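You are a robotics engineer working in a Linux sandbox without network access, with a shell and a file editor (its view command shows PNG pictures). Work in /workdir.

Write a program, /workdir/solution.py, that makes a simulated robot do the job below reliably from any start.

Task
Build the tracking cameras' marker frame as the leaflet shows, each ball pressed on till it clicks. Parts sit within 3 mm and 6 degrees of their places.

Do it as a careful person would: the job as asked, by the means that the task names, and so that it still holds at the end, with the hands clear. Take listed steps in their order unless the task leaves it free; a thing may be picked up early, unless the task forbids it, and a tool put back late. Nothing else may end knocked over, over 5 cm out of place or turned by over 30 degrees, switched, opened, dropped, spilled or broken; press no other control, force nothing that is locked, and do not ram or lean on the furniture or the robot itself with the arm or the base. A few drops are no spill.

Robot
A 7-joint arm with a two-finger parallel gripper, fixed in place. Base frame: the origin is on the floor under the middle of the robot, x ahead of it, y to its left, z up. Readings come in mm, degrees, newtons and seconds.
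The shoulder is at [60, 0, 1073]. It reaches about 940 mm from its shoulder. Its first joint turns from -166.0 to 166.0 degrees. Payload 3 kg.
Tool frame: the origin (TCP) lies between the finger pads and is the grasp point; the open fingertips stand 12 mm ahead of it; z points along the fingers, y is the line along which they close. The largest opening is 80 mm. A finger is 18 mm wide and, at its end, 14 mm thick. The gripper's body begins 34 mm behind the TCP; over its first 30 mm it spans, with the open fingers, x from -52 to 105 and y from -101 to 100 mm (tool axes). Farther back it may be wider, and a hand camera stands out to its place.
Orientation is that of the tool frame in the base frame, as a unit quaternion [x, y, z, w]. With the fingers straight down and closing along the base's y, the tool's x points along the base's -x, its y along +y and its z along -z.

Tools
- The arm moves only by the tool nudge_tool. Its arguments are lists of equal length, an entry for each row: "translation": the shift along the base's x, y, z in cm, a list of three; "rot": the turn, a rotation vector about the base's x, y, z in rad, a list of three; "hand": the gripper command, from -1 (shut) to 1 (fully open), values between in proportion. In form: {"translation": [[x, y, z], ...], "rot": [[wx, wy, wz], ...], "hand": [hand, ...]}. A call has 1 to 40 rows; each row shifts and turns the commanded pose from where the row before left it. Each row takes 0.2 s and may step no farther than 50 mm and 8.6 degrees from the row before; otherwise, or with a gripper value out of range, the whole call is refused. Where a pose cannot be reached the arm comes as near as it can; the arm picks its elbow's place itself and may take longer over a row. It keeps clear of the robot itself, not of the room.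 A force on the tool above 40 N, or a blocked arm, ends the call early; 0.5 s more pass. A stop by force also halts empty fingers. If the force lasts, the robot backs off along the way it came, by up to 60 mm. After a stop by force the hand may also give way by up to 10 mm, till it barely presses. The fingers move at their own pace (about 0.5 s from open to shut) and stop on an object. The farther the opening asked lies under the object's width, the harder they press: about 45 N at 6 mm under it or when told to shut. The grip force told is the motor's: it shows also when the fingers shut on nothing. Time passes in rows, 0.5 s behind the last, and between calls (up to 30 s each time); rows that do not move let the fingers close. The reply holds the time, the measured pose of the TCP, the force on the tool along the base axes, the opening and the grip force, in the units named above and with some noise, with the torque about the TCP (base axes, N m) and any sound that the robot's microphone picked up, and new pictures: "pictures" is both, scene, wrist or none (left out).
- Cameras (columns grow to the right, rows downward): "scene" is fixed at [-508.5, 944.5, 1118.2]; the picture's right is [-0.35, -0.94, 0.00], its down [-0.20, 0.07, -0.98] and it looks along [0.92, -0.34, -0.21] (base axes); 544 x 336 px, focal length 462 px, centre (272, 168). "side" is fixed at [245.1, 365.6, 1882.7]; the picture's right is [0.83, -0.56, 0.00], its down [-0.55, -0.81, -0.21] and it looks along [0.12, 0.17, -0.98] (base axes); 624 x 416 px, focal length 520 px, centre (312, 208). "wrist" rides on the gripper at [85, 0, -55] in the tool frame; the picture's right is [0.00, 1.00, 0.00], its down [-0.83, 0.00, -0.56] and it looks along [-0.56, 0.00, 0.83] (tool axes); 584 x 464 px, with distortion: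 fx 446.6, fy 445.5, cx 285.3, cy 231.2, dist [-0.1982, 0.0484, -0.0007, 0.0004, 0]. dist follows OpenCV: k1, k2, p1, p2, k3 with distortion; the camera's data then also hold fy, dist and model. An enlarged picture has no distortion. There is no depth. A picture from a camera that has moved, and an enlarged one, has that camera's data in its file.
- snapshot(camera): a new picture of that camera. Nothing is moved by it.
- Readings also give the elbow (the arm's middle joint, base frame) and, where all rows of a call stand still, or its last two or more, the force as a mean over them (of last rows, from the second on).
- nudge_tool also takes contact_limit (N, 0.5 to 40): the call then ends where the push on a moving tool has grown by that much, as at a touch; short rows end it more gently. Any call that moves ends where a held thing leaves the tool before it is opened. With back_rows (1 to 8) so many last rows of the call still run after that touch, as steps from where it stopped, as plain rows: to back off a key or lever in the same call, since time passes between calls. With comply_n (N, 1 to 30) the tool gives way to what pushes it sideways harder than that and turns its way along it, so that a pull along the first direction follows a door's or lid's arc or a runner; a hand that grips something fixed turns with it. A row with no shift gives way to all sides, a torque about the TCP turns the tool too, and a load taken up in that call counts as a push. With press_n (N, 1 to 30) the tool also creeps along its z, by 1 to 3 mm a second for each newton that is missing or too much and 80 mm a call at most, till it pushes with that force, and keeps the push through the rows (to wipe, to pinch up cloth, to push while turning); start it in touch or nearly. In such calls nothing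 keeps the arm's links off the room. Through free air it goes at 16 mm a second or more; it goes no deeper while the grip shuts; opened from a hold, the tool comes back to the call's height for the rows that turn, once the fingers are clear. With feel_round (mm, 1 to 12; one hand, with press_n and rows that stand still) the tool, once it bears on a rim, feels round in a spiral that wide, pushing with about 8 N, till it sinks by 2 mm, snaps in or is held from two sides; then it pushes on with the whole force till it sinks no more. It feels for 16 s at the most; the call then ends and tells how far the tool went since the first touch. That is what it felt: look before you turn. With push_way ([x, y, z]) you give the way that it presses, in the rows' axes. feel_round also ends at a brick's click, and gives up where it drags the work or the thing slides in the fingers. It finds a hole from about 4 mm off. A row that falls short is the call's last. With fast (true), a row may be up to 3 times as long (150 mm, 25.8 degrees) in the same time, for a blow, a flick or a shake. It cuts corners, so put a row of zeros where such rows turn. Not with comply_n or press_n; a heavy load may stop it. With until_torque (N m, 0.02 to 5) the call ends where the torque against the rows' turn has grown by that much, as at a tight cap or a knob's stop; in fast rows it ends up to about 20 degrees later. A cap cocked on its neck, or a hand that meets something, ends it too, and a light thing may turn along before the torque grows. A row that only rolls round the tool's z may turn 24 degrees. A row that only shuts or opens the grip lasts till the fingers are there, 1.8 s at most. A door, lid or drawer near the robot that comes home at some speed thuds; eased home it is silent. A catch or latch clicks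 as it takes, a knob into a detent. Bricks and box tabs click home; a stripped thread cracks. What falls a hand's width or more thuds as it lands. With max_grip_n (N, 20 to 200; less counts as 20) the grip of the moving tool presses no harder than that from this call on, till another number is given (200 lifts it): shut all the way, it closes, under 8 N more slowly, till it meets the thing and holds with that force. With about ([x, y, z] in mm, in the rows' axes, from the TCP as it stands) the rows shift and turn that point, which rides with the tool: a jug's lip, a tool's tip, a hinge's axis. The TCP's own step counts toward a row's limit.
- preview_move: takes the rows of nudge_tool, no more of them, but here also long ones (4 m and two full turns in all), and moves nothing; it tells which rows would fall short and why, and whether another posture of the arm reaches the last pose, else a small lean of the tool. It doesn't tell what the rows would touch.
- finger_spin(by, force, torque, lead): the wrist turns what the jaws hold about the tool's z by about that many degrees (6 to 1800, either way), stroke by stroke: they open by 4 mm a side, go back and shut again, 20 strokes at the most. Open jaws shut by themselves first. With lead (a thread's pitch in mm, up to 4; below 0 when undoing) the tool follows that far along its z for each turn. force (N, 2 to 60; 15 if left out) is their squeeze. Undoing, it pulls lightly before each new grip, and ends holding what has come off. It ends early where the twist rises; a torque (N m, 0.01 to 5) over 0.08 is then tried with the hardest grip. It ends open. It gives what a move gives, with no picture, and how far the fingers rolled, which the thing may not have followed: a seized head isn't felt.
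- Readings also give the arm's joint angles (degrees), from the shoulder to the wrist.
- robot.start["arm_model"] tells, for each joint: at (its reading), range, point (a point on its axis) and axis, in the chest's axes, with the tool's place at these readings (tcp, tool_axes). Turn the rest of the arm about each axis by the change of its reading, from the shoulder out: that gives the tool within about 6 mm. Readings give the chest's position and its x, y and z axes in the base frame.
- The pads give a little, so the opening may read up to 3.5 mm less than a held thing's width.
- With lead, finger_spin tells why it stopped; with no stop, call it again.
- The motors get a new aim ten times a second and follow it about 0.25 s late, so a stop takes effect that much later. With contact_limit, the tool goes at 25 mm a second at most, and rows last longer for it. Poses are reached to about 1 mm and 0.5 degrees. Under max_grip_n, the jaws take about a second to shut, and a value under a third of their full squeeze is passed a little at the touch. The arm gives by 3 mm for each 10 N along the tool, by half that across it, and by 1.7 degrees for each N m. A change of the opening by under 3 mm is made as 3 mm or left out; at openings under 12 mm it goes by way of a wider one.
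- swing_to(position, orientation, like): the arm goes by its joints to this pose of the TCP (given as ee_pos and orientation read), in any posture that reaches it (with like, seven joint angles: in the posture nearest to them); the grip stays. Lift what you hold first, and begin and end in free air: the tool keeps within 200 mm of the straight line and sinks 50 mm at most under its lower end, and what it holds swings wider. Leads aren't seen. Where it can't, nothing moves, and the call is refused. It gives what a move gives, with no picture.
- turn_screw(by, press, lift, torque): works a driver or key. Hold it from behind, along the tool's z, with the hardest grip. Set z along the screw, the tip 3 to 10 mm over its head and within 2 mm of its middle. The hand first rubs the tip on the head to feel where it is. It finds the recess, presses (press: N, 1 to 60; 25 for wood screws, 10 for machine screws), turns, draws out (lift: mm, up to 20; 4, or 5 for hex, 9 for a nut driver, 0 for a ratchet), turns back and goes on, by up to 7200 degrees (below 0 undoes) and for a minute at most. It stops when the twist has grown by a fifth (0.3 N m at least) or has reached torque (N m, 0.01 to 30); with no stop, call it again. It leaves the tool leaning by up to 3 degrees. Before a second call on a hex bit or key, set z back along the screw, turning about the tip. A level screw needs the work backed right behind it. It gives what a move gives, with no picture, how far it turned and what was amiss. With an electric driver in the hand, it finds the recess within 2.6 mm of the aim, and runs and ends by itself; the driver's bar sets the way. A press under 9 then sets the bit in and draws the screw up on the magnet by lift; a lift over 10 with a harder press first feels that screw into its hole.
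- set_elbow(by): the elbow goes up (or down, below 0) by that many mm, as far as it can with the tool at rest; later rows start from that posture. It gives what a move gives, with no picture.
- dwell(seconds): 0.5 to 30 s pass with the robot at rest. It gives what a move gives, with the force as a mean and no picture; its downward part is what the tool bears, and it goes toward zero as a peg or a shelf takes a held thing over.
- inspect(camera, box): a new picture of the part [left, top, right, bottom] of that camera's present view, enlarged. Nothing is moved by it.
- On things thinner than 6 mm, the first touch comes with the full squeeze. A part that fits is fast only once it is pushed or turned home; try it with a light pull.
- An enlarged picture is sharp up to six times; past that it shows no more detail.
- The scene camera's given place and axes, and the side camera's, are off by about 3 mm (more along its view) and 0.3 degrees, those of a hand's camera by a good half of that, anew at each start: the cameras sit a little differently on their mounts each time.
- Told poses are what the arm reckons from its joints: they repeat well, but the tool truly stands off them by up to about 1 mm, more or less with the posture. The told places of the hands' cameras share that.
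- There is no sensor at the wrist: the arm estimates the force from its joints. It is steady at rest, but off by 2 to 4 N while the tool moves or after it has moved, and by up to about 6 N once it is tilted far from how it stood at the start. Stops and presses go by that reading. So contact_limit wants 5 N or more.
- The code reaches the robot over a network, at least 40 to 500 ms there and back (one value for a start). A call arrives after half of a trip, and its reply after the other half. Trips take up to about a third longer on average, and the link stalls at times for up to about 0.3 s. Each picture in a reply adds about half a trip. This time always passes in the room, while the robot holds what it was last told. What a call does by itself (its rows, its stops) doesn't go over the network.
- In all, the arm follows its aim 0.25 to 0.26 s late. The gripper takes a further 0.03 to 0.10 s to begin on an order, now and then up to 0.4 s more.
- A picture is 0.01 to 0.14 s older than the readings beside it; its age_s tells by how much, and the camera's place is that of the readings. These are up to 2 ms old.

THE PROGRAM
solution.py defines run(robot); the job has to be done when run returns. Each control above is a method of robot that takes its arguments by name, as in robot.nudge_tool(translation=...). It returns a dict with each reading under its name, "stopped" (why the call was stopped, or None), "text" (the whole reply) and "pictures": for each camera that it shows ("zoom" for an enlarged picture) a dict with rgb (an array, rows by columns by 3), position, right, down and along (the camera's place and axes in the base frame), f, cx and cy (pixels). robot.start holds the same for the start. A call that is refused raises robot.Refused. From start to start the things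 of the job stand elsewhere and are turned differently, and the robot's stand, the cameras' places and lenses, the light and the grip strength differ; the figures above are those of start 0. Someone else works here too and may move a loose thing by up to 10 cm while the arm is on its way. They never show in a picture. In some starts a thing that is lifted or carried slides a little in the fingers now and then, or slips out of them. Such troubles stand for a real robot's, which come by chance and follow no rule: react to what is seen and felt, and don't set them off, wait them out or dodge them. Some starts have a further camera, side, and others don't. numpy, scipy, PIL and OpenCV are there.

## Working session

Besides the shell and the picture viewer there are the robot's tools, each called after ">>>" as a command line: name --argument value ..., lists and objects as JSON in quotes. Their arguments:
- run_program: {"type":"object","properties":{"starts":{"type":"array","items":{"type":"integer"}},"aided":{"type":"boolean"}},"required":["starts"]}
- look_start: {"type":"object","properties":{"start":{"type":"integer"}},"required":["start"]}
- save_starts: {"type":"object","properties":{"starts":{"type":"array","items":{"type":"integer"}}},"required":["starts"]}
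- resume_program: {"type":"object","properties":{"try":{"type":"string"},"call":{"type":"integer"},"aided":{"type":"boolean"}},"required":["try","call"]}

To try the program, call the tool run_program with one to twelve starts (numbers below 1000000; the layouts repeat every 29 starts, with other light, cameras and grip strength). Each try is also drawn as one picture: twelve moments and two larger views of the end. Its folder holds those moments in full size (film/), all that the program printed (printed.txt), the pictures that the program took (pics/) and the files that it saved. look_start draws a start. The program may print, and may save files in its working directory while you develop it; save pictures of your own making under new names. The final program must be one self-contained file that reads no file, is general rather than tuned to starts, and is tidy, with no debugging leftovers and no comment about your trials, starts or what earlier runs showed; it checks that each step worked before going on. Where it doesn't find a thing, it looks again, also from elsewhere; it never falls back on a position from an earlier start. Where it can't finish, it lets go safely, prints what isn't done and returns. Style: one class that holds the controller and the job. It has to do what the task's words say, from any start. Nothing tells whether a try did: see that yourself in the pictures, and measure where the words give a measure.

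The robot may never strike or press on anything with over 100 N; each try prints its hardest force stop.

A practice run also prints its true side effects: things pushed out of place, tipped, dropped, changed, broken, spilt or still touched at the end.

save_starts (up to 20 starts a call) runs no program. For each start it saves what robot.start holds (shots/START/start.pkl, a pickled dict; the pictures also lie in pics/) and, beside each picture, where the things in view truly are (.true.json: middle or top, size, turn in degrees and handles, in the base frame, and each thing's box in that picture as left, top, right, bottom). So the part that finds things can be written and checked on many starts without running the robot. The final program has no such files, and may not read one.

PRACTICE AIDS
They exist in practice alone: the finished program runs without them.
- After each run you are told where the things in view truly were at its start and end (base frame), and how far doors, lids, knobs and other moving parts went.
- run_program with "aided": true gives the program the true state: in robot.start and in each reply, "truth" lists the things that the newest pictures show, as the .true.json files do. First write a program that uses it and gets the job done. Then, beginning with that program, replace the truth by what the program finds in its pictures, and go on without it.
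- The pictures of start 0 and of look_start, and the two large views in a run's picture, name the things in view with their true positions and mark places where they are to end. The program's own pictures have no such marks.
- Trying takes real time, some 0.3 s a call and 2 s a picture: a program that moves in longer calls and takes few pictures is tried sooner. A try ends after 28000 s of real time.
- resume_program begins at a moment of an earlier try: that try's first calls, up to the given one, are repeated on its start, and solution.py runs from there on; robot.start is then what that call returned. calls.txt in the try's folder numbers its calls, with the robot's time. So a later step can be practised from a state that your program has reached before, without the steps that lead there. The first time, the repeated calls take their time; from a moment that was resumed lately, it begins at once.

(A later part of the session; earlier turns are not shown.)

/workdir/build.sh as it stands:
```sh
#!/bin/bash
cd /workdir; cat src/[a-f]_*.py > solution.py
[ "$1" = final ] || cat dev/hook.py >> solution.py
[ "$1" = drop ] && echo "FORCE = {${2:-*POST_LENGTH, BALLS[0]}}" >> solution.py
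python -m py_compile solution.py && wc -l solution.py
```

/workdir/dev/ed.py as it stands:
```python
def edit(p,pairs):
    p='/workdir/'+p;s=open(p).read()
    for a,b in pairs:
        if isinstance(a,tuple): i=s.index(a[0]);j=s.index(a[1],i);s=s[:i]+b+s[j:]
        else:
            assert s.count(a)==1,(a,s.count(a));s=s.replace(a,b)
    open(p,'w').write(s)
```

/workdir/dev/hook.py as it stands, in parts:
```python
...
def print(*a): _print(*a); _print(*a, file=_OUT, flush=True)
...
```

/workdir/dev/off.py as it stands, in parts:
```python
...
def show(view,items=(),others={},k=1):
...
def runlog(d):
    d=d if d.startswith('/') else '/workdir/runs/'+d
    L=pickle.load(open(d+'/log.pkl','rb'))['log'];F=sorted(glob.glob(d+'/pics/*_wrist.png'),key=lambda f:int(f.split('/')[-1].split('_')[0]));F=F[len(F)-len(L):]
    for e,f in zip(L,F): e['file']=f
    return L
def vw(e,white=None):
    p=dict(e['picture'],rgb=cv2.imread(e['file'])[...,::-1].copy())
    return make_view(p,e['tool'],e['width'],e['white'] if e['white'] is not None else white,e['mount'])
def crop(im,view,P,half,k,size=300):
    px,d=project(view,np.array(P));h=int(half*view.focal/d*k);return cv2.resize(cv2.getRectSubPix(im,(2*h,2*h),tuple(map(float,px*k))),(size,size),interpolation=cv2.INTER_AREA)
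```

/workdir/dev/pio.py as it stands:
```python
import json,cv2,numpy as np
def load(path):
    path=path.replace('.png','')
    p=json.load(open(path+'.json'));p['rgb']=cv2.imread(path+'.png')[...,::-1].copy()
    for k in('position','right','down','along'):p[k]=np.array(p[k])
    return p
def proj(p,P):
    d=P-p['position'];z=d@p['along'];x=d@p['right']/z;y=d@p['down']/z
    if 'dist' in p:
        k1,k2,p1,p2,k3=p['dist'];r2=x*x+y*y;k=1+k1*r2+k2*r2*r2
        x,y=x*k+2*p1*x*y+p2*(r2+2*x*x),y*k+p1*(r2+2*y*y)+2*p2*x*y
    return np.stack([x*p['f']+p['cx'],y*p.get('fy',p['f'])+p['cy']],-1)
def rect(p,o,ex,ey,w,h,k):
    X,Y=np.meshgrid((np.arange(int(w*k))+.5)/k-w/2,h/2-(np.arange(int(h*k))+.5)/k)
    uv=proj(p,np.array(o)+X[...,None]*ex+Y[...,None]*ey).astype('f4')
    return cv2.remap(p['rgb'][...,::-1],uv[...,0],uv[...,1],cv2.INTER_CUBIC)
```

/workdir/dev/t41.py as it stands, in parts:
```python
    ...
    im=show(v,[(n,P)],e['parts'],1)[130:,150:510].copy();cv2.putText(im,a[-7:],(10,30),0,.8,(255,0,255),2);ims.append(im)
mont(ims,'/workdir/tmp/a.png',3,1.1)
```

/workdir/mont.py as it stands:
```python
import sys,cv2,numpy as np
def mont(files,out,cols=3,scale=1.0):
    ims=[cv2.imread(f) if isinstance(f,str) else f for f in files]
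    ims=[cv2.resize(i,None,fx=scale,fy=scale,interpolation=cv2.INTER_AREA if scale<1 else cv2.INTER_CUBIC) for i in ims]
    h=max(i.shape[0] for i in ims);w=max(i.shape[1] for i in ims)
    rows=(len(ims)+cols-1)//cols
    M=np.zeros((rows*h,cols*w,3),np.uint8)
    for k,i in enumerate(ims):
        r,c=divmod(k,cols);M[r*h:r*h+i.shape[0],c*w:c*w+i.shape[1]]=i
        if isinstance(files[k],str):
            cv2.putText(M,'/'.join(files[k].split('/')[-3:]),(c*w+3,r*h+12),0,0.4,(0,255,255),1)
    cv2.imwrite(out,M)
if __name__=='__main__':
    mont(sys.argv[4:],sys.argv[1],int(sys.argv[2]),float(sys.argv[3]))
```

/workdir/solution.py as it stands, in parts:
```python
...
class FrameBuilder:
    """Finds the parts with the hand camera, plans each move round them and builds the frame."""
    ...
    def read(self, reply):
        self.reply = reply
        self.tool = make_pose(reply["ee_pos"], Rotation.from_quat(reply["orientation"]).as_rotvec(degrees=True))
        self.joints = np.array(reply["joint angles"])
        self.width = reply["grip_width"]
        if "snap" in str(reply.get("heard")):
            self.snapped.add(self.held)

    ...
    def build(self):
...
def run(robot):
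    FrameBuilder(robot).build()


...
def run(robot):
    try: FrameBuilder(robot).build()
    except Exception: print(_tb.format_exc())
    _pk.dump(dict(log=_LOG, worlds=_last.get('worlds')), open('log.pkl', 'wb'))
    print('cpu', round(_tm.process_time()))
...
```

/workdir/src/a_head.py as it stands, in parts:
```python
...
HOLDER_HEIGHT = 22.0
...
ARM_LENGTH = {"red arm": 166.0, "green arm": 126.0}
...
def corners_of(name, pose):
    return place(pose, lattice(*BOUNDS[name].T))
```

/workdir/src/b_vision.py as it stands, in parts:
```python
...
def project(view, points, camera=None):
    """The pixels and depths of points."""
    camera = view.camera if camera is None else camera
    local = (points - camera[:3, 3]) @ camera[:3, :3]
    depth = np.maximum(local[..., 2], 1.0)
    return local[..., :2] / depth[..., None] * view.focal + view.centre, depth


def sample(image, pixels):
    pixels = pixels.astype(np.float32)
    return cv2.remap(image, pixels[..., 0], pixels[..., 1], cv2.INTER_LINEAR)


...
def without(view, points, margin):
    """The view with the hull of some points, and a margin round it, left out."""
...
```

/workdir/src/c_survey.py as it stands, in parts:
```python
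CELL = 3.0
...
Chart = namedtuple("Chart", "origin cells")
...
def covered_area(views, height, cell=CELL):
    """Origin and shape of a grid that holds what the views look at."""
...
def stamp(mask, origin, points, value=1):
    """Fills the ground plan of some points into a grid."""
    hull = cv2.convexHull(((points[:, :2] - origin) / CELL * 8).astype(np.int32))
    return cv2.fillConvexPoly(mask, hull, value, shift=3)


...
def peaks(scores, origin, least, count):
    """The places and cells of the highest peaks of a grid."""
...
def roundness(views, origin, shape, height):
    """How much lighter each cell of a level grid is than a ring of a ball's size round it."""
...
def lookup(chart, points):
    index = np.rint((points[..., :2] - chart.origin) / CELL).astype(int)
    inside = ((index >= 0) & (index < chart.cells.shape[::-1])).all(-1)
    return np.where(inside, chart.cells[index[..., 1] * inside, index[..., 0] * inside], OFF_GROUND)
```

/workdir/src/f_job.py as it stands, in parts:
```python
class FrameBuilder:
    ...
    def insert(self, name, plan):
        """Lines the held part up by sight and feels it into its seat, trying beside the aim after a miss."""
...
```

```bash
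cd /workdir && grep -h -E "SKEW" runs/033_*/trace.txt | cut -c1-220; cut -c1-260 runs/033_start127/trace.txt | grep -v -E '^\[.*\]    (loc|grip|sink|home|width)' | sed -n 14,60p; cat src/c_survey.py
```

```text
[573 p75] SKEW {'red arm': 0.45, 'green arm': 0.35} block: [341.42 517.81] 22.8 red arm: [439.47 559.43] 22.9 green arm: [308.33 597.6 ] 112.8 cpu 1.6
[573 p75] FORCED SKEW red arm
[602 p79] SKEW {'red arm': 2.73, 'green arm': 1.75} block: [341.4  517.81] 23.9 red arm: [437.81 563.57] 26.0 green arm: [307.94 597.54] 112.5 cpu 1.7
[602 p79] FORCED SKEW green arm
[631 p83] SKEW {'red arm': 3.37, 'green arm': 2.45} block: [341.45 518.22] 23.3 red arm: [438.12 563.62] 25.9 green arm: [309.39 598.7 ] 111.0 cpu 1.5
[660 p87] SKEW {'red arm': 0.01, 'green arm': 2.45} block: [341.58 518.23] 23.3 red arm: [439.39 560.41] 23.2 green arm: [309.5  598.81] 111.0 cpu 1.6
[688 p91] SKEW {'red arm': 0.11, 'green arm': 0.95} block: [341.47 518.13] 23.4 red arm: [439.11 560.23] 23.3 green arm: [306.17 597.38] 114.4 cpu 1.5
[631 p75] SKEW {'red arm': 0.19, 'green arm': 0.25} block: [270.25 703.18] 168.6 red arm: [165.83 724.05] 168.7 green arm: [252.86 618.3 ] -101.4 cpu 1.7
[631 p75] FORCED SKEW red arm
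[664 p79] SKEW {'red arm': 2.76, 'green arm': 1.85} block: [270.27 703.06] 169.9 red arm: [164.54 719.11] 171.9 green arm: [253.25 618.15] -101.6 cpu 1.5
[664 p79] FORCED SKEW green arm
[696 p83] SKEW {'red arm': 3.39, 'green arm': 2.31} block: [269.97 702.98] 169.1 red arm: [164.37 719.85] 171.7 green arm: [251.31 618.22] -103.1 cpu 1.2
[727 p87] SKEW {'red arm': 0.62, 'green arm': 2.21} block: [269.84 703.11] 169.1 red arm: [165.37 723.89] 168.8 green arm: [251.24 618.38] -103.1 cpu 1.6
[761 p91] SKEW {'red arm': 0.41, 'green arm': 0.48} block: [269.84 702.96] 169.1 red arm: [165.37 723.47] 168.8 green arm: [253.98 617.94] -100.4 cpu 1.4
[1346 p167] SKEW {'red arm': 0.09, 'green arm': 0.23} block: [738.96 208.28] -22.6 red arm: [838.14 166.98] -22.6 green arm: [772.37 288.09] 67.6 cpu 1.8
[1346 p167] FORCED SKEW red arm
[1384 p171] SKEW {'red arm': 2.95, 'green arm': 1.68} block: [739.24 208.22] -21.2 red arm: [839.97 172.37] -19.0 green arm: [772.17 288.59] 67.3 cpu 1.5
[1384 p171] FORCED SKEW green arm
[1419 p175] SKEW {'red arm': 3.43, 'green arm': 1.82} block: [739.45 208.13] -21.5 red arm: [839.96 172.19] -19.1 green arm: [773.13 288.58] 66.6 cpu 1.5
[1456 p179] SKEW {'red arm': 0.29, 'green arm': 1.84} block: [739.08 208.2 ] -21.5 red arm: [838.57 168.66] -21.7 green arm: [772.66 288.37] 66.6 cpu 1.7
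[1491 p183] SKEW {'red arm': 0.09, 'green arm': 0.44} block: [739.32 208.24] -21.5 red arm: [838.84 168.85] -21.7 green arm: [771.01 289.73] 68.7 cpu 1.6
[412 p49] TAKE ('red post',) () cost 0.5 cpu 0.0 grip [ 0.  0. 34.] tilt 10 [614.02 294.6 ] -60 -> [447.53 630.06] -62
[438 p51]    rows True 30 z 26/75 dq [-4.  0.  6. -0. -5.  1.  2.]
[470 p55] TAKE ('first ball',) () cost 0.6 cpu 0.0 grip [ 0.   0.  18.5] tilt 10 [596.07 464.45] 159 -> [355.59 480.29] 148
[494 p57] DROP first ball at [453.41 355.63 799.67] from (array([596., 466., 816.]), 486.5) ['stopped in row 18: the held thing left the tool; the commanded pose is now the measured one'] ['follow_corners', '<genexpr>', '_follow2', 'follow']
Setback: the first ball has left the fingers.
[519 p65] SURVEY cpu 13.9 table 774.7 ll270,844,0 hh601,496,0 bb357,479,0 sb651,460,22 tb543,473,22 fb537,318,0
[548 p68] EXAM first ball [505.14 342.14 786.56] yaw 144 tilt 79 cpu 4 TRUE ((505.0, 341.0, 785.0), 8.0, 79)
[548 p68] PARK ('first ball',) () cost 1.7 cpu 1.4 grip [-4.45  0.   19.36] tilt 52 [517.46 333.25] 144 -> [517.46 333.25] 144
[548 p68] PARK ('first ball',) (79.0,) cost 0.6 cpu 2.1 grip [-4.45  0.   19.36] tilt 89 [517.46 333.25] 144 -> [569.78 344.36] 144
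[548 p68] TAKE ('first ball',) () cost 1.7 cpu 0.0 grip [-4.45  0.   19.36] tilt 52 [517.46 333.25] 144 -> [517.46 333.25] 144
[580 p70]    rows True 14 z 40/53 dq [ 5.  0. -6.  0.  3.  2. -2.]
[594 p71] SET [517.46 333.25 774.67] False
[594 p71] TAKE ('first ball',) () cost 0.2 cpu 0.0 grip [ 0.   0.  18.5] tilt 10 [517.46 333.25] 144 -> [357.   479.41] 148
[616 p73]    rows True 21 z 50/176 dq [-8. -0.  8.  0. -2. -0.  1.]
[654 p77] TAKE ('second ball',) () cost 0.6 cpu 0.0 grip [ 0.   0.  18.5] tilt 10 [650.76 459.5 ] -21 -> [240.8  550.65] -32
[683 p79] DROP second ball at [304.09 587.62 856.87] from (array([651., 458., 816.]), 670.4) ['stopped in row 40: the held thing left the tool; the commanded pose is now the measured one'] ['follow_corners', '<genexpr>', '_follow2', 'follow']
Setback: the second ball has left the fingers.
Setback: not in sight: second ball.
Setback: not in sight: second ball.
Setback: not in sight: second ball.
Setback: not in sight: second ball.
Setback: not in sight: second ball.
Setback: not in sight: second ball.
Setback: not in sight: second ball.
Setback: not in sight: second ball.
Setback: not in sight: second ball.
Setback: not in sight: second ball.
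Setback: not in sight: second ball.
Setback: not in sight: second ball.
Setback: not in sight: second ball.
Setback: not in sight: second ball.
Not fitted: second ball, third ball.
cpu 284

CELL = 3.0
OFF_GROUND = -25.0
CLASSES = ("red", "green", "blue", "wood", "dark")

# Coloured patches of the leaflet's drawing "from above", by their corners.
LEAFLET_PRINT = {"red": ((112, 38), (188, 50)), "green": ((84, 66), (96, 118)), "dark": ((71, 25), (109, 63))}

Chart = namedtuple("Chart", "origin cells")


def classify(image):
    """How red, green, blue, wooden and dark each pixel is, from 0 to 1."""
    red, green, blue = cv2.split(image)
    top = np.maximum(image.max(2), 0.15)
    return np.clip(np.dstack([
        (red - green - 1.2 * np.maximum(green - blue, 0)) / top * 5 - 0.3,
        (green - np.maximum(red, blue)) / top * 7 - 0.3,
        (blue - np.maximum(red, green)) / top * 6 - 0.5,
        np.minimum(red - green, green - blue) / top * 8 - 0.6,
        (0.8 - top) * 4 - 3 * (top - image.min(2)) / top]), 0, 1)


def shows_colour(view, name, pose):
    """Whether a view shows a post's own colour where the post is thought to be."""
    points = np.outer(np.linspace(SPIGOT, POST_LENGTH[name] - STUD, 9), UP) + ring(7, 0)[::6, None]
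    pixels = project(view, place(pose, points))[0]
    return classify(sample(view.image, pixels))[..., CLASSES.index(name.split()[0])].mean() > 0.15


def overhangs(view, name, pose):
    """Whether a view shows an arm's colour beyond one of its supposed ends, as when it has moved lengthwise."""
    pixels = project(view, place(pose, lattice((-7, ARM_LENGTH[name] + 7), (-5, 0, 5), (0, THICKNESS))))[0][None]
    colour = classify(sample(view.image, pixels))[..., CLASSES.index(name.split()[0])] * sample(view.valid, pixels)
    return colour.reshape(2, 3, 2).mean(1).min(1).max() > 0.3


def right_way_round(views, name, pose):
    """An arm's pose, turned end for end if the views show its dark hole where the dovetail should be."""
    spots = place(pose, np.linspace((HOLE_FROM_END, 0, THICKNESS), (ARM_LENGTH[name] - HOLE_FROM_END, 0, THICKNESS), 7))
    evidence = 0.0
    for view in views:
        pixels = project(view, spots)[0][None]
        light, seen = sample(view.image, pixels)[0].max(1), sample(view.valid, pixels)[0] > 0.99
        if seen.sum() > 2:
            shade = seen * np.maximum(1 - light / np.median(light[seen]), 0)
            evidence += shade[-1] - shade[0]
    return pose if evidence > -0.3 else pose @ level((ARM_LENGTH[name], 0, 0), 180)


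def from_above(view, image, origin, shape, height, cell=CELL):
    """An image laid out on a level grid, and where the view holds it."""
    x, y = np.meshgrid(*(origin[k] + cell * np.arange(shape[1 - k], dtype=np.float32) for k in (0, 1)))
    pixels = project(view, np.dstack([x, y, np.full_like(x, height)]))[0]
    return sample(image, pixels), sample(view.valid, pixels) > 0.99


def covered_area(views, height, cell=CELL):
    """Origin and shape of a grid that holds what the views look at."""
    spots = []
    for view in views:
        eye, along = view.camera[:3, 3], view.camera[:3, 2]
        distance = (height - eye[2]) / along[2]
        spots += [(eye + along * distance)[:2] + side * 0.62 * distance for side in (-1, 1)]
    origin = np.min(spots, 0)
    return origin, tuple(((np.max(spots, 0) - origin) / cell).astype(int)[::-1])


def find_table_height(views):
    """The height at which the coloured parts fall together in neighbouring views."""
    colours = [classify(view.image)[..., :4].sum(2) for view in views]
    details = [cv2.GaussianBlur(c, (0, 0), 2.5) - cv2.GaussianBlur(c, (0, 0), 8) for c in colours]
    heights = np.arange(560.0, 980.0, 6.0)
    agreement = np.zeros(len(heights))
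    for k in range(len(views) - 1):
        area = covered_area(views[k:k + 1], heights.mean(), 6.0)
        for n, height in enumerate(heights):
            (a, seen_a), (b, seen_b) = (from_above(views[i], details[i], *area, height, 6.0) for i in (k, k + 1))
            agreement[n] += (a * b)[seen_a & seen_b].sum()
    best = int(np.clip(np.argmax(agreement), 1, len(heights) - 2))
    curve = np.polyfit(heights[best - 1:best + 2], agreement[best - 1:best + 2], 2)
    return -curve[1] / (2 * curve[0]) - THICKNESS


def triangulate(views):
    """Points of print and texture that neighbouring views share."""
    sift, matcher = cv2.SIFT_create(contrastThreshold=0.025), cv2.BFMatcher()
    features = [sift.detectAndCompute(np.clip(view.image.mean(2) * 190, 0, 255).astype(np.uint8),
                                      view.valid.astype(np.uint8)) for view in views]
    found = [np.zeros((0, 3))]
    for k in range(len(views) - 1):
        (keys_a, codes_a), (keys_b, codes_b) = features[k:k + 2]
        if min(len(keys_a), len(keys_b)) < 2:
            continue
        pairs = np.array([[keys_a[m.queryIdx].pt, keys_b[m.trainIdx].pt] for m, second in
                          matcher.knnMatch(codes_a, codes_b, k=2) if m.distance < 0.85 * second.distance])
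        if not len(pairs):
            continue
        eyes = [view.camera[:3, 3] for view in views[k:k + 2]]
        rays = [unit(np.column_stack([(pairs[:, i] - view.centre) / view.focal, np.ones(len(pairs))]))
                @ view.camera[:3, :3].T for i, view in enumerate(views[k:k + 2])]
        normal = np.cross(*rays)
        lengths = dot(np.cross(eyes[1] - eyes[0], rays[1]), normal) / dot(normal, normal)
        meet = (np.abs(unit(normal) @ (eyes[1] - eyes[0])) < 3.0) & (lengths[:, 0] > 150)
        found.append((eyes[0] + rays[0] * lengths)[meet])
    return np.vstack(found)


def find_leaflet(views, table):
    """The leaflet's pose, from the leaning plane that most raised points lie in, or None."""
    points = triangulate(views)
    points = points[(points[:, 2] > table + 32) & (points[:, 2] < table + 290)]
    if len(points) < 15:
        return None
    a, b, c = points[np.random.default_rng(0).integers(len(points), size=(3, 1500))]
    normals = unit(np.cross(b - a, c - a) + 1e-6)
    near = np.abs(normals @ points.T - dot(normals, a)) < 6
    near[(np.abs(normals[:, 2]) > 0.7) | (np.abs(normals[:, 2]) < 0.3)] = False
    points = points[near[np.argmax(near.sum(1))]]
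    if len(points) < 15:
        return None
    apart = np.linalg.norm(points[:, None] - points, axis=2)
    points = points[(apart < 45).sum(1) >= min(4, (apart < 45).sum(1).max())]
    middle = points.mean(0)
    normal = np.linalg.svd(points - middle, full_matrices=False)[2][2]
    normal *= np.sign(normal[2])
    along = unit(np.cross(UP, normal))
    rise = np.cross(normal, along)
    foot = middle + rise * (table - middle[2]) / rise[2]
    pose = make_pose(foot)
    pose[:3, :3] = np.column_stack([along, rise, normal])
    shifts = lattice(np.arange(-300, 300, 3), np.arange(-20, 21, 4), [0])
    score = 0
    for tone, corners in LEAFLET_PRINT.items():
        spots = place(pose, shifts[:, None] + lattice(*np.linspace(*corners, 6).T, [0]))
        pixels = [project(view, spots)[0] for view in views]
        seen = np.array([sample(view.valid, p) for view, p in zip(views, pixels)])
        shown = np.array([sample(classify(view.image), p)[..., CLASSES.index(tone)] for view, p in zip(views, pixels)])
        score = score + ((seen * shown).sum(0) / (seen.sum(0) + 0.1)).mean(1) / len(LEAFLET_PRINT)
    return shifted(pose, along * shifts[np.argmax(score), 0]) if score.max() > 0.5 else None


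def stamp(mask, origin, points, value=1):
    """Fills the ground plan of some points into a grid."""
    hull = cv2.convexHull(((points[:, :2] - origin) / CELL * 8).astype(np.int32))
    return cv2.fillConvexPoly(mask, hull, value, shift=3)


def grown(mask, distance):
    return cv2.distanceTransform((mask == 0).astype(np.uint8), cv2.DIST_L2, 5) * CELL <= distance


def peaks(scores, origin, least, count):
    """The places and cells of the highest peaks of a grid."""
    for _ in range(count):
        row, column = np.unravel_index(np.argmax(scores), scores.shape)
        if scores[row, column] > least:
            yield np.array([*(origin + CELL * np.array([column, row])), 0]), (row, column)
        cv2.circle(scores, (int(column), int(row)), int(24 / CELL), -9.0, -1)


def guesses(name, rest, views, classes):
    """Likely poses of a part that lies as in the pose rest, from its colours seen from above."""
    pieces = [piece for piece in MODELS[name] if piece.tone in CLASSES]
    tones = {piece.tone for piece in pieces}
    body = place(rest, pieces[0].points)
    standing = np.ptp(body[:, 2]) > 30
    height = body[:, 2].mean() if standing else body[:, 2].max()
    origin, shape = covered_area(views, height)
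    layers = [from_above(view, image, origin, shape, height) for view, image in zip(views, classes)]
    mosaic = sum(image * seen[..., None] for image, seen in layers) / (sum(seen for _, seen in layers)[..., None] + 0.1)
    mosaic = mosaic.astype(np.float32)
    middle = middle_of(name, rest) * FLAT
    half = int(np.linalg.norm((corners_of(name, rest) - middle)[:, :2], axis=1).max() / CELL) + 7
    best, best_yaw = np.full(shape, -9.0), np.zeros(shape)
    for yaw in np.arange(0, 1 if standing else 360 if len(tones) > 1 else 180, 7.5):
        pose = level((0, 0, 0), yaw) @ shifted(rest, -middle)
        score = np.zeros(shape)
        for tone in tones:
            inside = np.zeros((2 * half + 1,) * 2, np.uint8)
            for piece in pieces:
                if piece.tone == tone:
                    stamp(inside, -half * CELL, place(pose, piece.points))
            around = grown(inside, 16) & ~grown(inside, 5)
            kernel = inside / inside.sum() - around / around.sum()
            score += cv2.filter2D(mosaic[..., CLASSES.index(tone)], -1, kernel) / len(tones)
        best_yaw[score > best] = yaw
        best = np.maximum(best, score)
    return [level(spot, best_yaw[cell] + flip) @ shifted(rest, -middle)
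            for spot, cell in peaks(best, origin, 0.15, 3) for flip in ((0,) if standing else (0, 180))]


def roundness(views, origin, shape, height):
    """How much lighter each cell of a level grid is than a ring of a ball's size round it."""
    score, count = np.zeros((2, *shape))
    for view in views:
        light = cv2.GaussianBlur(view.image.min(2), (0, 0), 1.0)
        falls = np.tanh([(from_above(view, light, origin + 4 * way, shape, height)[0]
                          - from_above(view, light, origin + 12.5 * way, shape, height)[0]) / 0.1
                         for way in heading(np.arange(0, 360, 30))[:, :2]])
        seen = from_above(view, light, origin, shape, height)[1]
        score, count = score + seen * (falls.mean(0) - falls.std(0) / 2), count + seen
    return score / (count + 0.2)


def find_ball(views, table, ground, others):
    """A ball that lies anywhere on the table or on a flat part, as it would stand there, or None."""
    for other in filter(is_round, others):
        views = [without(view, corners_of(other, others[other]), 1) for view in views]
    origin, shape = covered_area(views, table)
    raised = np.zeros(shape, np.uint8)
    for other in {"holder", "block", *ARM_LENGTH} & others.keys():
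        stamp(raised, origin, corners_of(other, others[other]))
    score = np.where(raised, *(roundness(views, origin, shape, table + 15 + rise) for rise in (HOLDER_HEIGHT, 0)))
    for spot, cell in peaks(score, origin, 0.62, 4):
        if raised[cell] or ground is None or lookup(ground, spot) > -20:
            return make_pose(spot + (table + HOLDER_HEIGHT * raised[cell]) * UP)
    return None


def misprint(view, name, pose):
    """The share of a ball in a view that is black where its sphere should show, or light where its collar should."""
    points = place(pose, lattice(range(-12, 13, 2), range(-12, 13, 2), range(1, 31, 2)))
    depths = np.array([entry(piece, pose, view.camera[:3, 3], points, -0.8) for piece in MODELS[name]])
    pixels = project(view, points)[0][None]
    seen = np.isfinite(depths.min(0)) & (sample(view.valid, pixels)[0] > 0.99)
    light, collar = sample(view.image, pixels)[0].max(1)[seen], depths.argmin(0)[seen] == 1
    return np.mean((light < 0.5 * np.percentile(light, 60)) != collar) if len(light) else 1.0


def leanings(name, pose):
    """A long part as it lies flat, and as it would with either end or both on another part."""
    frame, pitch = level_frame(name, pose), np.degrees(np.arctan(1.3 * THICKNESS / np.ptp(BOUNDS[name], axis=0).max()))
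    return [frame @ make_pose(rise * THICKNESS * UP, (0, side * pitch, 0)) @ np.linalg.inv(frame) @ pose
            for rise, side in ((0, 0), (0.6, 1), (0.6, -1), (1, 0))]


def find_ground(views, table, parts):
    """The bare table and what loose parts cover of it, as a chart of the distance to its border."""
    origin, shape = covered_area(views, table)
    roughness = np.full(shape, np.inf)
    for view in views:
        smooth = np.log(cv2.GaussianBlur(view.image, (0, 0), 1.2) + 0.1)
        slope = np.hypot(*(cv2.Sobel(smooth, -1, k, 1 - k) / 8 for k in (0, 1))).max(2)
        slope, seen = from_above(view, cv2.dilate(slope, np.ones((5, 5))), origin, shape, table)
        roughness = np.minimum(roughness, np.where(seen, slope, np.inf))
    taken, fixed = np.zeros((2, *shape), np.uint8)
    for name, pose in parts.items():
        stamp(fixed if name in ("holder", "leaflet") else taken, origin, corners_of(name, pose))
    labels = cv2.connectedComponents((~grown(roughness > 0.022, 8)).astype(np.uint8))[1]
    votes = np.bincount(labels[grown(taken, 70)], minlength=2)
    ground = grown(labels == np.argmax(votes[1:]) + 1, 9)
    hidden = ~grown(~grown(ground | grown(taken, 4), 35), 35) & grown(taken, 45)
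    free = (ground | hidden) & (fixed == 0)
    inside, outside = (cv2.distanceTransform(side.astype(np.uint8), cv2.DIST_L2, 5) * CELL for side in (free, ~free))
    return Chart(origin, np.maximum(inside - outside, OFF_GROUND))


def lookup(chart, points):
    index = np.rint((points[..., :2] - chart.origin) / CELL).astype(int)
    inside = ((index >= 0) & (index < chart.cells.shape[::-1])).all(-1)
    return np.where(inside, chart.cells[index[..., 1] * inside, index[..., 0] * inside], OFF_GROUND)
```

```bash
cd /workdir/dev && cat > t43.py <<'E'
from off import *
L=runlog('033_start127');spot=np.array([267,632,789.]);ims=[]
for k in (79,87,95):
    V=[vw(e) for e in L[k:k+8]]
    for i,v in enumerate(V):
        px,d=project(v,spot)
        if sample(v.valid,px[None,None])[0,0]>.5:
            im=crop(show(v),v,spot,90,1);cv2.circle(im,(150,150),30,(0,255,255),1);cv2.putText(im,str(k+i+1),(5,25),0,.8,(255,0,255),2);ims.append(im)
    e=L[k+8];table=e['table'];oth={n:p for n,p in e['parts'].items()}
    print(k,list(oth))
    for masked in (0,1):
        W=V
        if masked:
            for o in filter(is_round,oth): W=[without(v,corners_of(o,oth[o]),1) for v in W]
        origin,shape=covered_area(W,table);sc=roundness(W,origin,shape,table+15)
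        c=np.rint((spot[:2]-origin)/CELL).astype(int);print(' at ball',sc[c[1]-2:c[1]+3,c[0]-2:c[0]+3].max(),[(p[:2].round(),sc0[cl].round(2)) for sc0 in [sc.copy()] for p,cl in peaks(sc,origin,.4,6)])
G=pickle.load(open('/workdir/runs/033_start127/log.pkl','rb'))['worlds'][-1][2];print('ground',lookup(Chart(*G),spot))
mont(ims,'/workdir/tmp/a.png',4,1)
E
python t43.py
```

```text
79 ['leaflet', 'holder', 'block', 'red arm', 'green arm', 'blue post', 'green post', 'red post', 'first ball', 'third ball']
 at ball -0.0906611659697124 [(array([-129.,  840.]), np.float64(0.61)), (array([663.,  54.]), np.float64(0.6)), (array([354., 810.]), np.float64(0.59)), (array([369., 780.]), np.float64(0.59)), (array([276., 954.]), np.float64(0.55)), (array([ 108., 1080.]), np.float64(0.52))]
 at ball -0.0906611659697124 [(array([-129.,  840.]), np.float64(0.61)), (array([663.,  54.]), np.float64(0.6)), (array([354., 810.]), np.float64(0.59)), (array([369., 780.]), np.float64(0.59)), (array([276., 954.]), np.float64(0.55)), (array([ 108., 1080.]), np.float64(0.52))]
87 ['leaflet', 'holder', 'block', 'red arm', 'green arm', 'blue post', 'green post', 'red post', 'first ball', 'third ball']
 at ball -0.1406504852431161 [(array([337., 789.]), np.float64(0.6)), (array([-131.,  843.]), np.float64(0.59)), (array([664.,  54.]), np.float64(0.58)), (array([370., 774.]), np.float64(0.57)), (array([163., 957.]), np.float64(0.54)), (array([274., 945.]), np.float64(0.54))]
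 at ball -0.1406504852431161 [(array([337., 789.]), np.float64(0.6)), (array([-131.,  843.]), np.float64(0.59)), (array([664.,  54.]), np.float64(0.58)), (array([370., 774.]), np.float64(0.57)), (array([163., 957.]), np.float64(0.54)), (array([274., 945.]), np.float64(0.54))]
95 ['leaflet', 'holder', 'block', 'red arm', 'green arm', 'blue post', 'green post', 'red post', 'first ball', 'third ball']
 at ball -0.04418583498114631 [(array([356., 814.]), np.float64(0.63)), (array([-130.,  841.]), np.float64(0.6)), (array([662.,  55.]), np.float64(0.6)), (array([278., 958.]), np.float64(0.58)), (array([341., 784.]), np.float64(0.56)), (array([368., 781.]), np.float64(0.55))]
 at ball -0.04418583498114631 [(array([356., 814.]), np.float64(0.63)), (array([-130.,  841.]), np.float64(0.6)), (array([662.,  55.]), np.float64(0.6)), (array([278., 958.]), np.float64(0.58)), (array([341., 784.]), np.float64(0.56)), (array([368., 781.]), np.float64(0.55))]
ground 121.8
```

View /workdir/tmp/a.png

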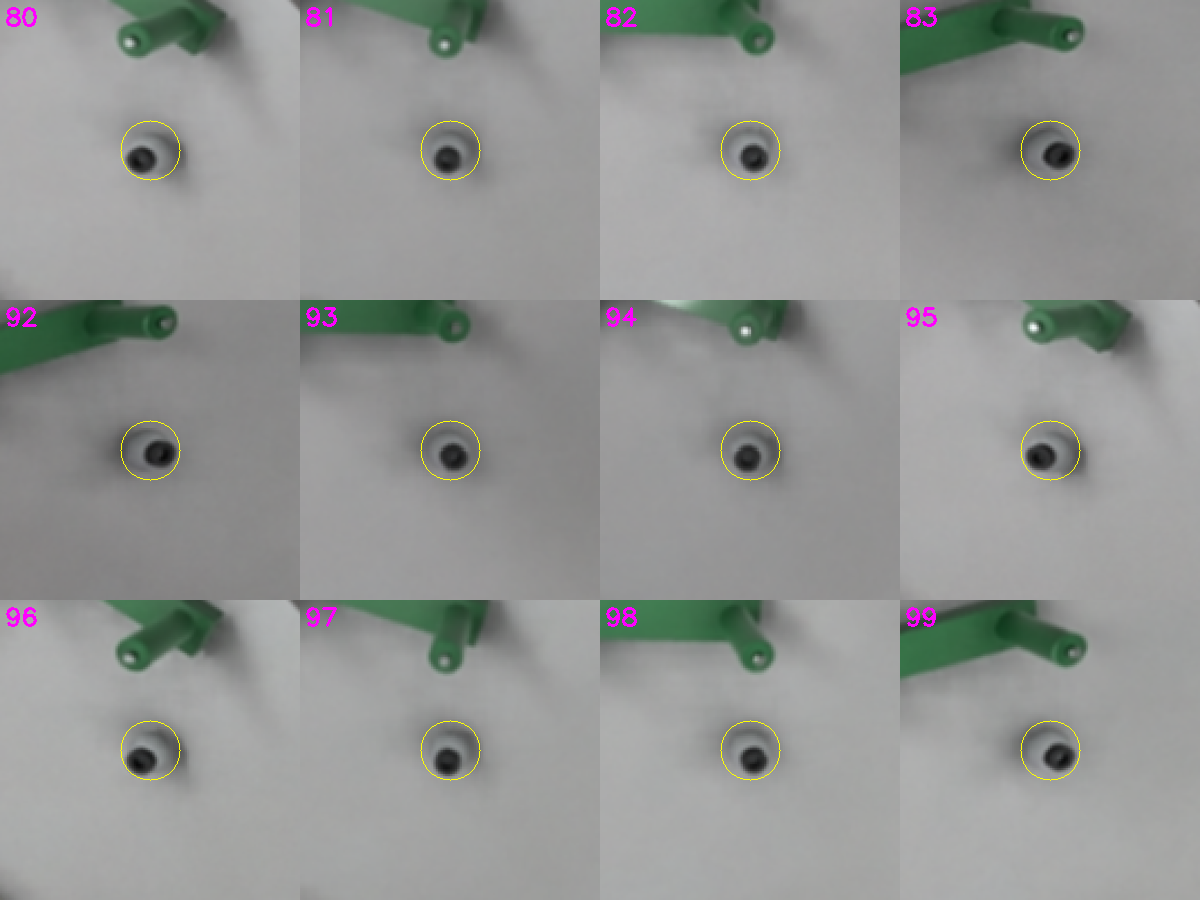

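```bash
cd /workdir && python - <<'E'
import sys
sys.path.insert(0,'dev'); from ed import edit
edit('src/c_survey.py',[('''def roundness(views, origin, shape, height):
    """How much lighter each cell of a level grid is than a ring of a ball's size round it."""''',
'''def roundness(views, origin, shape, height, sign=1):
    """How much lighter, or with sign -1 darker, each cell of a level grid is than a ball-sized ring round it."""'''),
('''        light = cv2.GaussianBlur(view.image.min(2), (0, 0), 1.0)
        falls''','''        light = sign * cv2.GaussianBlur(view.image.min(2), (0, 0), 1.0)
        falls'''),
('''    score = np.where(raised, *(roundness(views, origin, shape, table + 15 + rise) for rise in (HOLDER_HEIGHT, 0)))
''','''    on_part, on_table = (roundness(views, origin, shape, table + 15 + rise) for rise in (HOLDER_HEIGHT, 0))
    collar_up = roundness(views, origin, shape, table + 25, -1) - 0.15
    score = np.where(raised, on_part, np.maximum(on_table, collar_up))
''')])
E
cd dev && cat > t44.py <<'E'
from off import *
import os
from multiprocessing import Pool
def job(a):
    r,k=a
    L=runlog(r);W=pickle.load(open('/workdir/runs/'+r+'/log.pkl','rb'))['worlds']
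    e=L[k+8];table=e['table'];oth=dict(e['parts']);G=Chart(*W[1][2])
    V=[vw(x) for x in L[k:k+8]];V=[without(v,corners_of('leaflet',oth['leaflet']),3) for v in V]
    for o in filter(is_round,oth): V=[without(v,corners_of(o,oth[o]),1) for v in V]
    origin,shape=covered_area(V,table);raised=np.zeros(shape,np.uint8)
    for o in {"holder","block",*ARM_LENGTH}&oth.keys(): stamp(raised,origin,corners_of(o,oth[o]))
    out=r+f':{k}'
    for h,s in ((15,1),(25,-1)):
        sc=np.where(raised,-1,roundness(V,origin,shape,table+h,s));s0=sc.copy()
        out+=' | '+' '.join(f'{p[0]:.0f},{p[1]:.0f}:{s0[c]:.2f}(g{lookup(G,p):.0f})' for p,c in peaks(sc,origin,.5,4))
    return out
if __name__=='__main__':
    J=[('033_start127',k) for k in (79,87,95,103)]+[(os.path.basename(p),14) for a in sys.argv[1:] for p in sorted(glob.glob('/workdir/runs/'+a+'*'))if os.path.exists(p+'/log.pkl')]
    with Pool(2) as P:
        for o in P.imap(job,J): print(o)
E
time python t44.py 030 031 032
```

```text
033_start127:79 | -129,840:0.61(g-24) 663,54:0.60(g-22) 108,1080:0.52(g-25) 75,1044:0.50(g-15) | 267,633:0.95(g124) 621,621:0.83(g7) 852,672:0.79(g3) 552,678:0.79(g3)
033_start127:87 | -131,843:0.59(g-25) 664,54:0.58(g-22) | 268,633:0.95(g124) 631,612:0.80(g4) 802,588:0.79(g-9) 553,678:0.78(g3)
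033_start127:95 | -130,841:0.60(g-24) 662,55:0.60(g-22) 104,1078:0.54(g-25) 74,1042:0.53(g-13) | 269,634:0.95(g126) 620,619:0.81(g8) 740,937:0.80(g-25) 851,721:0.79(g4)
033_start127:103 | -124,845:0.61(g-22) 662,53:0.58(g-24) 104,1079:0.55(g-25) 77,1046:0.51(g-15) | 269,635:0.95(g124) 845,641:0.80(g-3) 614,629:0.80(g7) 806,842:0.79(g8)
030_start100:14 | 730,-21:0.65(g-24) -56,768:0.61(g-25) 181,1008:0.55(g-25) 1018,249:0.52(g-19) | 913,672:0.83(g-25) 688,552:0.82(g3) 919,579:0.81(g-25) 889,513:0.80(g-7)
030_start101:14 | 660,125:0.62(g-25) -129,914:0.58(g-24) | 555,743:0.83(g4) 522,773:0.79(g-4) 684,656:0.78(g3) 852,737:0.75(g-6)
030_start102:14 | 589,56:0.65(g-21) -200,842:0.60(g-25) -89,947:0.52(g-13) 1015,458:0.50(g-17) | 481,680:0.82(g3) 451,707:0.79(g-7) 541,635:0.76(g3) 559,614:0.75(g3)
030_start103:14 | 874,354:0.65(g-21) -236,363:0.54(g-16) 880,519:0.53(g-12) 880,558:0.51(g-12) | 532,765:0.81(g-8) 565,792:0.80(g-8) 391,1026:0.79(g9) 265,1044:0.78(g-6)
030_start104:14 | 730,-18:0.60(g-25) -56,774:0.57(g-22) | 688,552:0.80(g4) 1063,324:0.78(g3) 619,609:0.78(g12) 916,669:0.76(g6)
030_start105:14 | 662,-20:0.61(g-25) -121,775:0.58(g-19) | 557,604:0.85(g-3) 848,670:0.84(g4) 839,697:0.78(g6) 620,553:0.78(g3)
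030_start106:14 | 767,20:0.66(g-22) -25,809:0.61(g-25) 86,914:0.52(g-15) 965,209:0.51(g-15) | 788,554:0.78(g-3) 626,671:0.77(g-4) 659,641:0.77(g3) 728,584:0.74(g4)
030_start107:14 | 661,54:0.58(g-25) -131,840:0.51(g-25) | 556,675:0.86(g3) 847,651:0.80(g-6) 1015,405:0.80(g-6) 733,582:0.79(g-3)
030_start108:14 | 661,-15:0.59(g-19) -122,774:0.59(g-16) | 847,669:0.86(g3) 838,696:0.82(g6) 619,555:0.82(g3) 856,633:0.80(g-3)
030_start109:14 | 694,21:0.61(g-21) -92,804:0.60(g-21) | 655,588:0.83(g4) 595,636:0.83(g4) 877,711:0.80(g10) 175,1050:0.78(g-13)
030_start110:14 | 803,-15:0.64(g-25) 14,768:0.60(g-24) -307,342:0.53(g-25) 263,1020:0.53(g-21) | 659,636:0.82(g-7) 692,606:0.81(g7) 977,171:0.78(g-3) 749,564:0.77(g6)
030_start99:14 | 732,55:0.63(g-22) -57,844:0.57(g-25) 21,919:0.51(g-17) 48,949:0.51(g-19) | 684,628:0.83(g4) 753,586:0.80(g3) 888,586:0.79(g-6) 621,676:0.78(g4)
031_start102:14 | 589,57:0.64(g-19) -194,843:0.62(g-19) -89,948:0.52(g-13) 1,1044:0.51(g-17) | 487,675:0.81(g3) 454,705:0.79(g-8) 553,621:0.76(g3) 778,744:0.75(g3)
031_start104:14 | 730,-18:0.63(g-25) 1093,324:0.53(g-20) -59,774:0.52(g-25) 175,-1050:0.52(g-25) | 1039,303:0.79(g3) 685,555:0.78(g4) 619,609:0.78(g12) 1060,321:0.78(g3)
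031_start111:14 | 697,17:0.60(g-22) -89,806:0.60(g-21) 154,1055:0.55(g-25) 1057,356:0.50(g-20) | 880,599:0.83(g-7) 661,578:0.80(g4) 886,629:0.80(g-3) 643,599:0.79(g3)
031_start112:14 | 838,16:0.61(g-25) 55,808:0.55(g-19) 268,-1028:0.52(g-25) 265,1024:0.51(g-25) | 724,640:0.81(g7) 970,166:0.81(g-3) 1021,214:0.80(g-3) 1081,271:0.79(g3)
031_start113:14 | 765,17:0.66(g-25) -24,809:0.61(g-25) 177,1010:0.52(g-19) 54,887:0.51(g-19) | 660,638:0.84(g3) 789,551:0.80(g-3) 954,617:0.77(g-3) 297,761:0.76(g116)
031_start114:14 | 732,53:0.58(g-22) -51,845:0.57(g-18) | 762,584:0.82(g3) 621,680:0.82(g4) 699,614:0.81(g4) 816,575:0.79(g3)
031_start115:14 | 659,-16:0.62(g-19) -130,770:0.61(g-25) 113,1010:0.53(g-25) | 554,605:0.84(g-3) 848,665:0.84(g3) 620,551:0.80(g3) 839,692:0.80(g6)
031_start116:14 | -95,869:0.60(g-25) 697,89:0.58(g-25) | 1051,455:0.80(g4) 850,623:0.80(g-6) 553,740:0.80(g-7) 877,674:0.79(g-6)
031_start117:14 | 728,-87:0.59(g-24) -55,705:0.57(g-22) 236,990:0.50(g-25) | 614,546:0.84(g-3) 941,135:0.81(g-3) 1052,240:0.81(g-3) 887,450:0.80(g-11)
031_start118:14 | 698,16:0.60(g-25) -85,811:0.58(g-16) 125,1027:0.56(g-25) | 596,637:0.84(g4) 884,604:0.79(g-6) 857,553:0.79(g-6) 638,607:0.78(g4)
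031_start119:14 | -57,844:0.61(g-25) 732,52:0.60(g-25) 135,1033:0.53(g-17) 51,943:0.52(g-13) | 699,610:0.83(g4) 918,643:0.81(g-6) 891,586:0.80(g-7) 924,697:0.79(g3)
031_start120:14 | 657,127:0.64(g-21) -129,913:0.64(g-24) -18,1021:0.56(g-13) 1005,445:0.52(g-20) | 522,775:0.80(g-4) 612,703:0.79(g4) 690,655:0.78(g3) 561,739:0.77(g6)
032_start121:14 | 693,19:0.64(g-22) -87,808:0.54(g-19) | 657,583:0.84(g4) 852,553:0.80(g-6) 879,607:0.80(g-3) 1011,337:0.77(g-4)
032_start122:14 | 523,921:0.66(g-25) 649,738:0.64(g-25) 658,-378:0.63(g-22) 691,735:0.52(g-12) | 1021,93:0.82(g6) 1012,180:0.81(g-3) 859,348:0.78(g107) 1027,21:0.76(g6)
032_start123:14 | 728,123:0.60(g-21) -52,909:0.59(g-21) | 692,684:0.85(g7) 752,651:0.82(g3) 674,702:0.82(g7) 911,696:0.81(g-24)
032_start124:14 | 660,52:0.60(g-22) -123,844:0.60(g-19) | 555,673:0.85(g4) 849,658:0.80(g-3) 690,583:0.80(g-3) 975,370:0.79(g-3)
032_start125:14 | 764,23:0.61(g-18) -25,806:0.61(g-25) | 656,641:0.89(g4) 725,584:0.82(g7) 950,629:0.80(g4) 752,311:0.76(g4)
032_start126:14 | 842,-63:0.75(g40) 458,-429:0.61(g-20) 461,684:0.59(g-19) 605,684:0.52(g-15) | 818,132:0.77(g-6) 956,-165:0.77(g-9) 1109,-18:0.77(g3) 830,3:0.76(g3)
032_start127:14 | -127,841:0.59(g-21) 665,55:0.57(g-22) | 635,610:0.81(g4) 845,634:0.79(g-6) 695,586:0.79(g-3) 617,628:0.78(g4)
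032_start128:14 | 728,54:0.63(g-21) -52,843:0.61(g-19) | 626,672:0.85(g3) 686,285:0.78(g7) 1091,420:0.77(g7) 923,714:0.77(g-25)
032_start129:14 | 732,-18:0.61(g-25) -54,774:0.61(g-19) 180,1011:0.51(g-16) | 687,555:0.81(g3) 921,591:0.79(g-25) 915,564:0.77(g-25) 591,636:0.76(g-7)
032_start130:14 | 659,127:0.64(g-22) -127,916:0.64(g-22) -19,1018:0.55(g-13) -58,985:0.55(g-17) | 518,775:0.84(g-6) 608,703:0.81(g4) 41,802:0.80(g32) 626,685:0.78(g3)
032_start131:14 | 589,60:0.62(g-19) -194,843:0.57(g-16) | 550,624:0.87(g3) 775,750:0.81(g6) 973,441:0.81(g-3) 487,675:0.81(g3)
032_start132:14 | 875,355:0.65(g-21) -235,361:0.56(g-16) 881,535:0.53(g-16) 884,748:0.53(g-12) | 536,766:0.80(g-8) 467,1006:0.78(g4) 266,1042:0.77(g3) 572,799:0.75(g-11)
real	2m52.351s
user	5m28.197s
sys	0m6.444s
```

```bash
cd /workdir && python - <<'E'
import sys
sys.path.insert(0,'dev'); from ed import edit
edit('src/c_survey.py',[('''def roundness(views, origin, shape, height, sign=1):
    """How much lighter, or with sign -1 darker, each cell of a level grid is than a ball-sized ring round it."""''',
'''def roundness(views, origin, shape, height, step=0.1):
    """How well each cell of a level grid stands out by a step of light from a ring of a ball's size round it."""'''),
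('''light = sign * cv2''','''light = cv2'''),
('''shape, height)[0]) / 0.1''','''shape, height)[0]) / step'''),
('''table + 25, -1) - 0.15''','''table + 25, -0.4)''')])
E
cd dev && sed -i 's/for h,s in ((15,1),(25,-1)):/for h,s in ((25,-.3),(25,-.45)):/; s/peaks(sc,origin,.5,4)/peaks(sc,origin,.3,2)/' t44.py && time python t44.py 032 031_start11
```

```text
033_start127:79 | 267,633:0.87(g124) 621,621:0.60(g7) | 267,633:0.75(g124) 621,621:0.47(g7)
033_start127:87 | 268,633:0.86(g124) 622,621:0.56(g7) | 268,633:0.73(g124) 622,621:0.43(g7)
033_start127:95 | 269,634:0.90(g126) 617,622:0.59(g8) | 269,634:0.79(g126) 617,622:0.46(g8)
033_start127:103 | 269,635:0.87(g124) 617,626:0.57(g7) | 269,635:0.75(g124) 809,839:0.44(g10)
032_start121:14 | 657,583:0.60(g4) 639,604:0.55(g6) | 657,583:0.46(g4) 555,670:0.44(g-7)
032_start122:14 | 1012,180:0.58(g-3) 1021,96:0.54(g6) | 1012,180:0.46(g-3) 1024,81:0.41(g7)
032_start123:14 | 683,693:0.63(g7) 752,651:0.61(g3) | 683,693:0.51(g7) 749,651:0.49(g3)
032_start124:14 | 555,673:0.58(g4) 630,610:0.58(g4) | 630,610:0.45(g4) 555,673:0.44(g4)
032_start125:14 | 656,641:0.63(g4) 722,587:0.60(g7) | 656,641:0.49(g4) 722,587:0.47(g7)
032_start126:14 | 818,129:0.56(g-6) 830,3:0.54(g3) | 818,129:0.45(g-6) 830,3:0.41(g3)
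032_start127:14 | 632,613:0.56(g3) 848,643:0.54(g-6) | 632,613:0.43(g3) 848,643:0.41(g-6)
032_start128:14 | 626,672:0.61(g3) 923,714:0.55(g-25) | 626,672:0.47(g3) 923,714:0.43(g-25)
032_start129:14 | 588,636:0.56(g-4) 684,558:0.55(g3) | 588,636:0.44(g-4) 684,558:0.42(g3)
032_start130:14 | 518,775:0.61(g-6) 647,670:0.55(g4) | 518,775:0.48(g-6) 647,670:0.43(g4)
032_start131:14 | 556,618:0.58(g-3) 775,750:0.57(g6) | 556,618:0.45(g-3) 775,750:0.44(g6)
032_start132:14 | 266,1042:0.57(g3) 533,763:0.54(g-7) | 266,1042:0.45(g3) 317,718:0.40(g-6)
031_start111:14 | 880,599:0.59(g-7) 655,584:0.57(g4) | 880,599:0.45(g-7) 655,584:0.44(g4)
031_start112:14 | 724,640:0.58(g7) 862,547:0.57(g3) | 697,664:0.45(g-4) 724,640:0.45(g7)
031_start113:14 | 660,638:0.57(g3) 786,551:0.54(g-3) | 660,638:0.43(g3) 621,671:0.42(g-6)
031_start114:14 | 762,584:0.60(g3) 699,614:0.58(g4) | 762,584:0.46(g3) 699,614:0.46(g4)
031_start115:14 | 554,605:0.57(g-3) 620,551:0.57(g3) | 620,551:0.43(g3) 554,605:0.43(g-3)
031_start116:14 | 553,740:0.59(g-7) 592,704:0.55(g4) | 553,740:0.46(g-7) 592,704:0.42(g4)
031_start117:14 | 614,546:0.60(g-3) 917,600:0.60(g4) | 917,600:0.47(g4) 923,570:0.47(g3)
031_start118:14 | 596,637:0.59(g4) 638,607:0.57(g4) | 596,637:0.46(g4) 638,607:0.45(g4)
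031_start119:14 | 699,610:0.63(g4) 918,643:0.60(g-6) | 699,610:0.50(g4) 918,643:0.46(g-6)
real	2m4.886s
user	3m59.835s
sys	0m5.585s
```

```bash
cd /workdir && ls dev/*.sh dev/res* 2>/dev/null; grep -n -i "snapshot" runs/033_start127/calls.txt | sed -n 78,82p; cat > dev/resume.py <<'E'
"""usage: resume.py TRY PIC [lost]: solution.py goes on from the state logged at picture PIC"""
import sys,pickle,base64,subprocess,zlib
r,k=sys.argv[1],int(sys.argv[2]);D=pickle.load(open(f'/workdir/runs/{r}/log.pkl','rb'));e=D['log'][k-1];W=D['worlds']
st=dict(start=W[0][3],parts=e['parts'],built=e['built'],mount=e['mount'],white=e['white'],table=e['table'],ground=W[min(int(sys.argv[4]) if len(sys.argv)>4 else 1,len(W)-1)][2],lost=sys.argv[3] if len(sys.argv)>3 else None)
subprocess.run(['/workdir/build.sh'])
open('/workdir/solution.py','a').write(f'''
import base64, zlib
_ST = _pk.loads(zlib.decompress(base64.b64decode({base64.b64encode(zlib.compress(pickle.dumps(st)))!r})))
_init = FrameBuilder.__init__
def _init2(self, robot):
    class R: start = _ST['start']
    _init(self, R); self.robot = robot
    self.read(robot.dwell(seconds=0.5)); self.aim = self.tool; self.opening = 79
    self.parts, self.built, self.mount, self.white, self.table = (_ST[k] for k in ('parts', 'built', 'mount', 'white', 'table'))
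    self.ground = Chart(*_ST['ground']); self.calibrated = True; self.sited = bool(self.built); self.snapped = set(self.built)
    if _ST['lost']: self.astray.add(_ST['lost']); self.parts.pop(_ST['lost'], None)
FrameBuilder.__init__ = _init2
''')
E
python dev/resume.py 033_start127 80 "second ball" 2
```

```text
dev/resume.py
dev/sum.sh
390:390 660.7 s snapshot
392:392 667.5 s snapshot
403:403 691.6 s snapshot
405:405 693.6 s snapshot
407:407 695.6 s snapshot
1887 solution.py
```

>>> resume_program --try "033_start127" --call 403 --aided true

```text
start 127: the program ran to its end; ended at 1791 s after 513 calls; force stops 0; side effects: none; picture: runs/034_start127/film.png
truly, at the start (base frame, mm): corner block middle [394.0, 522.0, 784.0], turned 57.0 degrees; red arm middle [138.0, 794.0, 784.0], turned 95.0 degrees; green arm middle [240.0, 645.0, 784.0], turned 94.0 degrees; green post middle [548.0, 530.0, 823.0], turned -6.0 degrees; blue post middle [602.0, 524.0, 838.0], turned -6.0 degrees; red post middle [612.0, 293.0, 805.0], turned -170.0 degrees; marker ball middle [651.0, 458.0, 811.0], turned -6.0 degrees; marker ball middle [596.0, 464.0, 811.0], turned -6.0 degrees; marker ball middle [541.0, 470.0, 811.0], turned -6.0 degrees; marker holder middle [599.0, 494.0, 788.0], turned -6.0 degrees
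truly, at the end (base frame, mm): corner block middle [355.0, 480.0, 784.0], turned 58.0 degrees; red arm middle [412.0, 570.0, 784.0], turned 58.0 degrees; green arm middle [282.0, 525.0, 784.0], turned 148.0 degrees; green post middle [240.0, 551.0, 821.0], turned -2.0 degrees; blue post middle [355.0, 479.0, 836.0], turned -3.0 degrees; red post middle [449.0, 629.0, 809.0], turned -171.0 degrees; marker ball middle [267.0, 632.0, 789.0], turned 131.0 degrees; marker ball middle [355.0, 479.0, 904.0], turned -13.0 degrees; marker ball middle [541.0, 470.0, 811.0], turned -6.0 degrees; leaflet middle [339.0, 911.0, 907.0], turned -42.0 degrees; charging plug middle [524.0, 718.0, 778.0], turned 141.0 degrees; marker holder middle [599.0, 494.0, 788.0], turned -6.0 degrees
Setback: the second ball cannot be made out.
Setback: the second ball cannot be made out.
Setback: the second ball cannot be made out.
Setback: the second ball cannot be made out.
Setback: the second ball cannot be made out.
Setback: the second ball cannot be made out.
Setback: the second ball cannot be made out.
Setback: the second ball cannot be made out.
Setback: the second ball cannot be made out.
Setback: the second ball cannot be made out.
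Setback: the second ball cannot be made out.
Setback: the second ball cannot be made out.
Setback: the second ball cannot be made out.
Setback: the second ball cannot be made out.
Setback: the second ball cannot be made out.
Setback: the second ball cannot be made out.
Not fitted: second ball, third ball.
cpu 347
```

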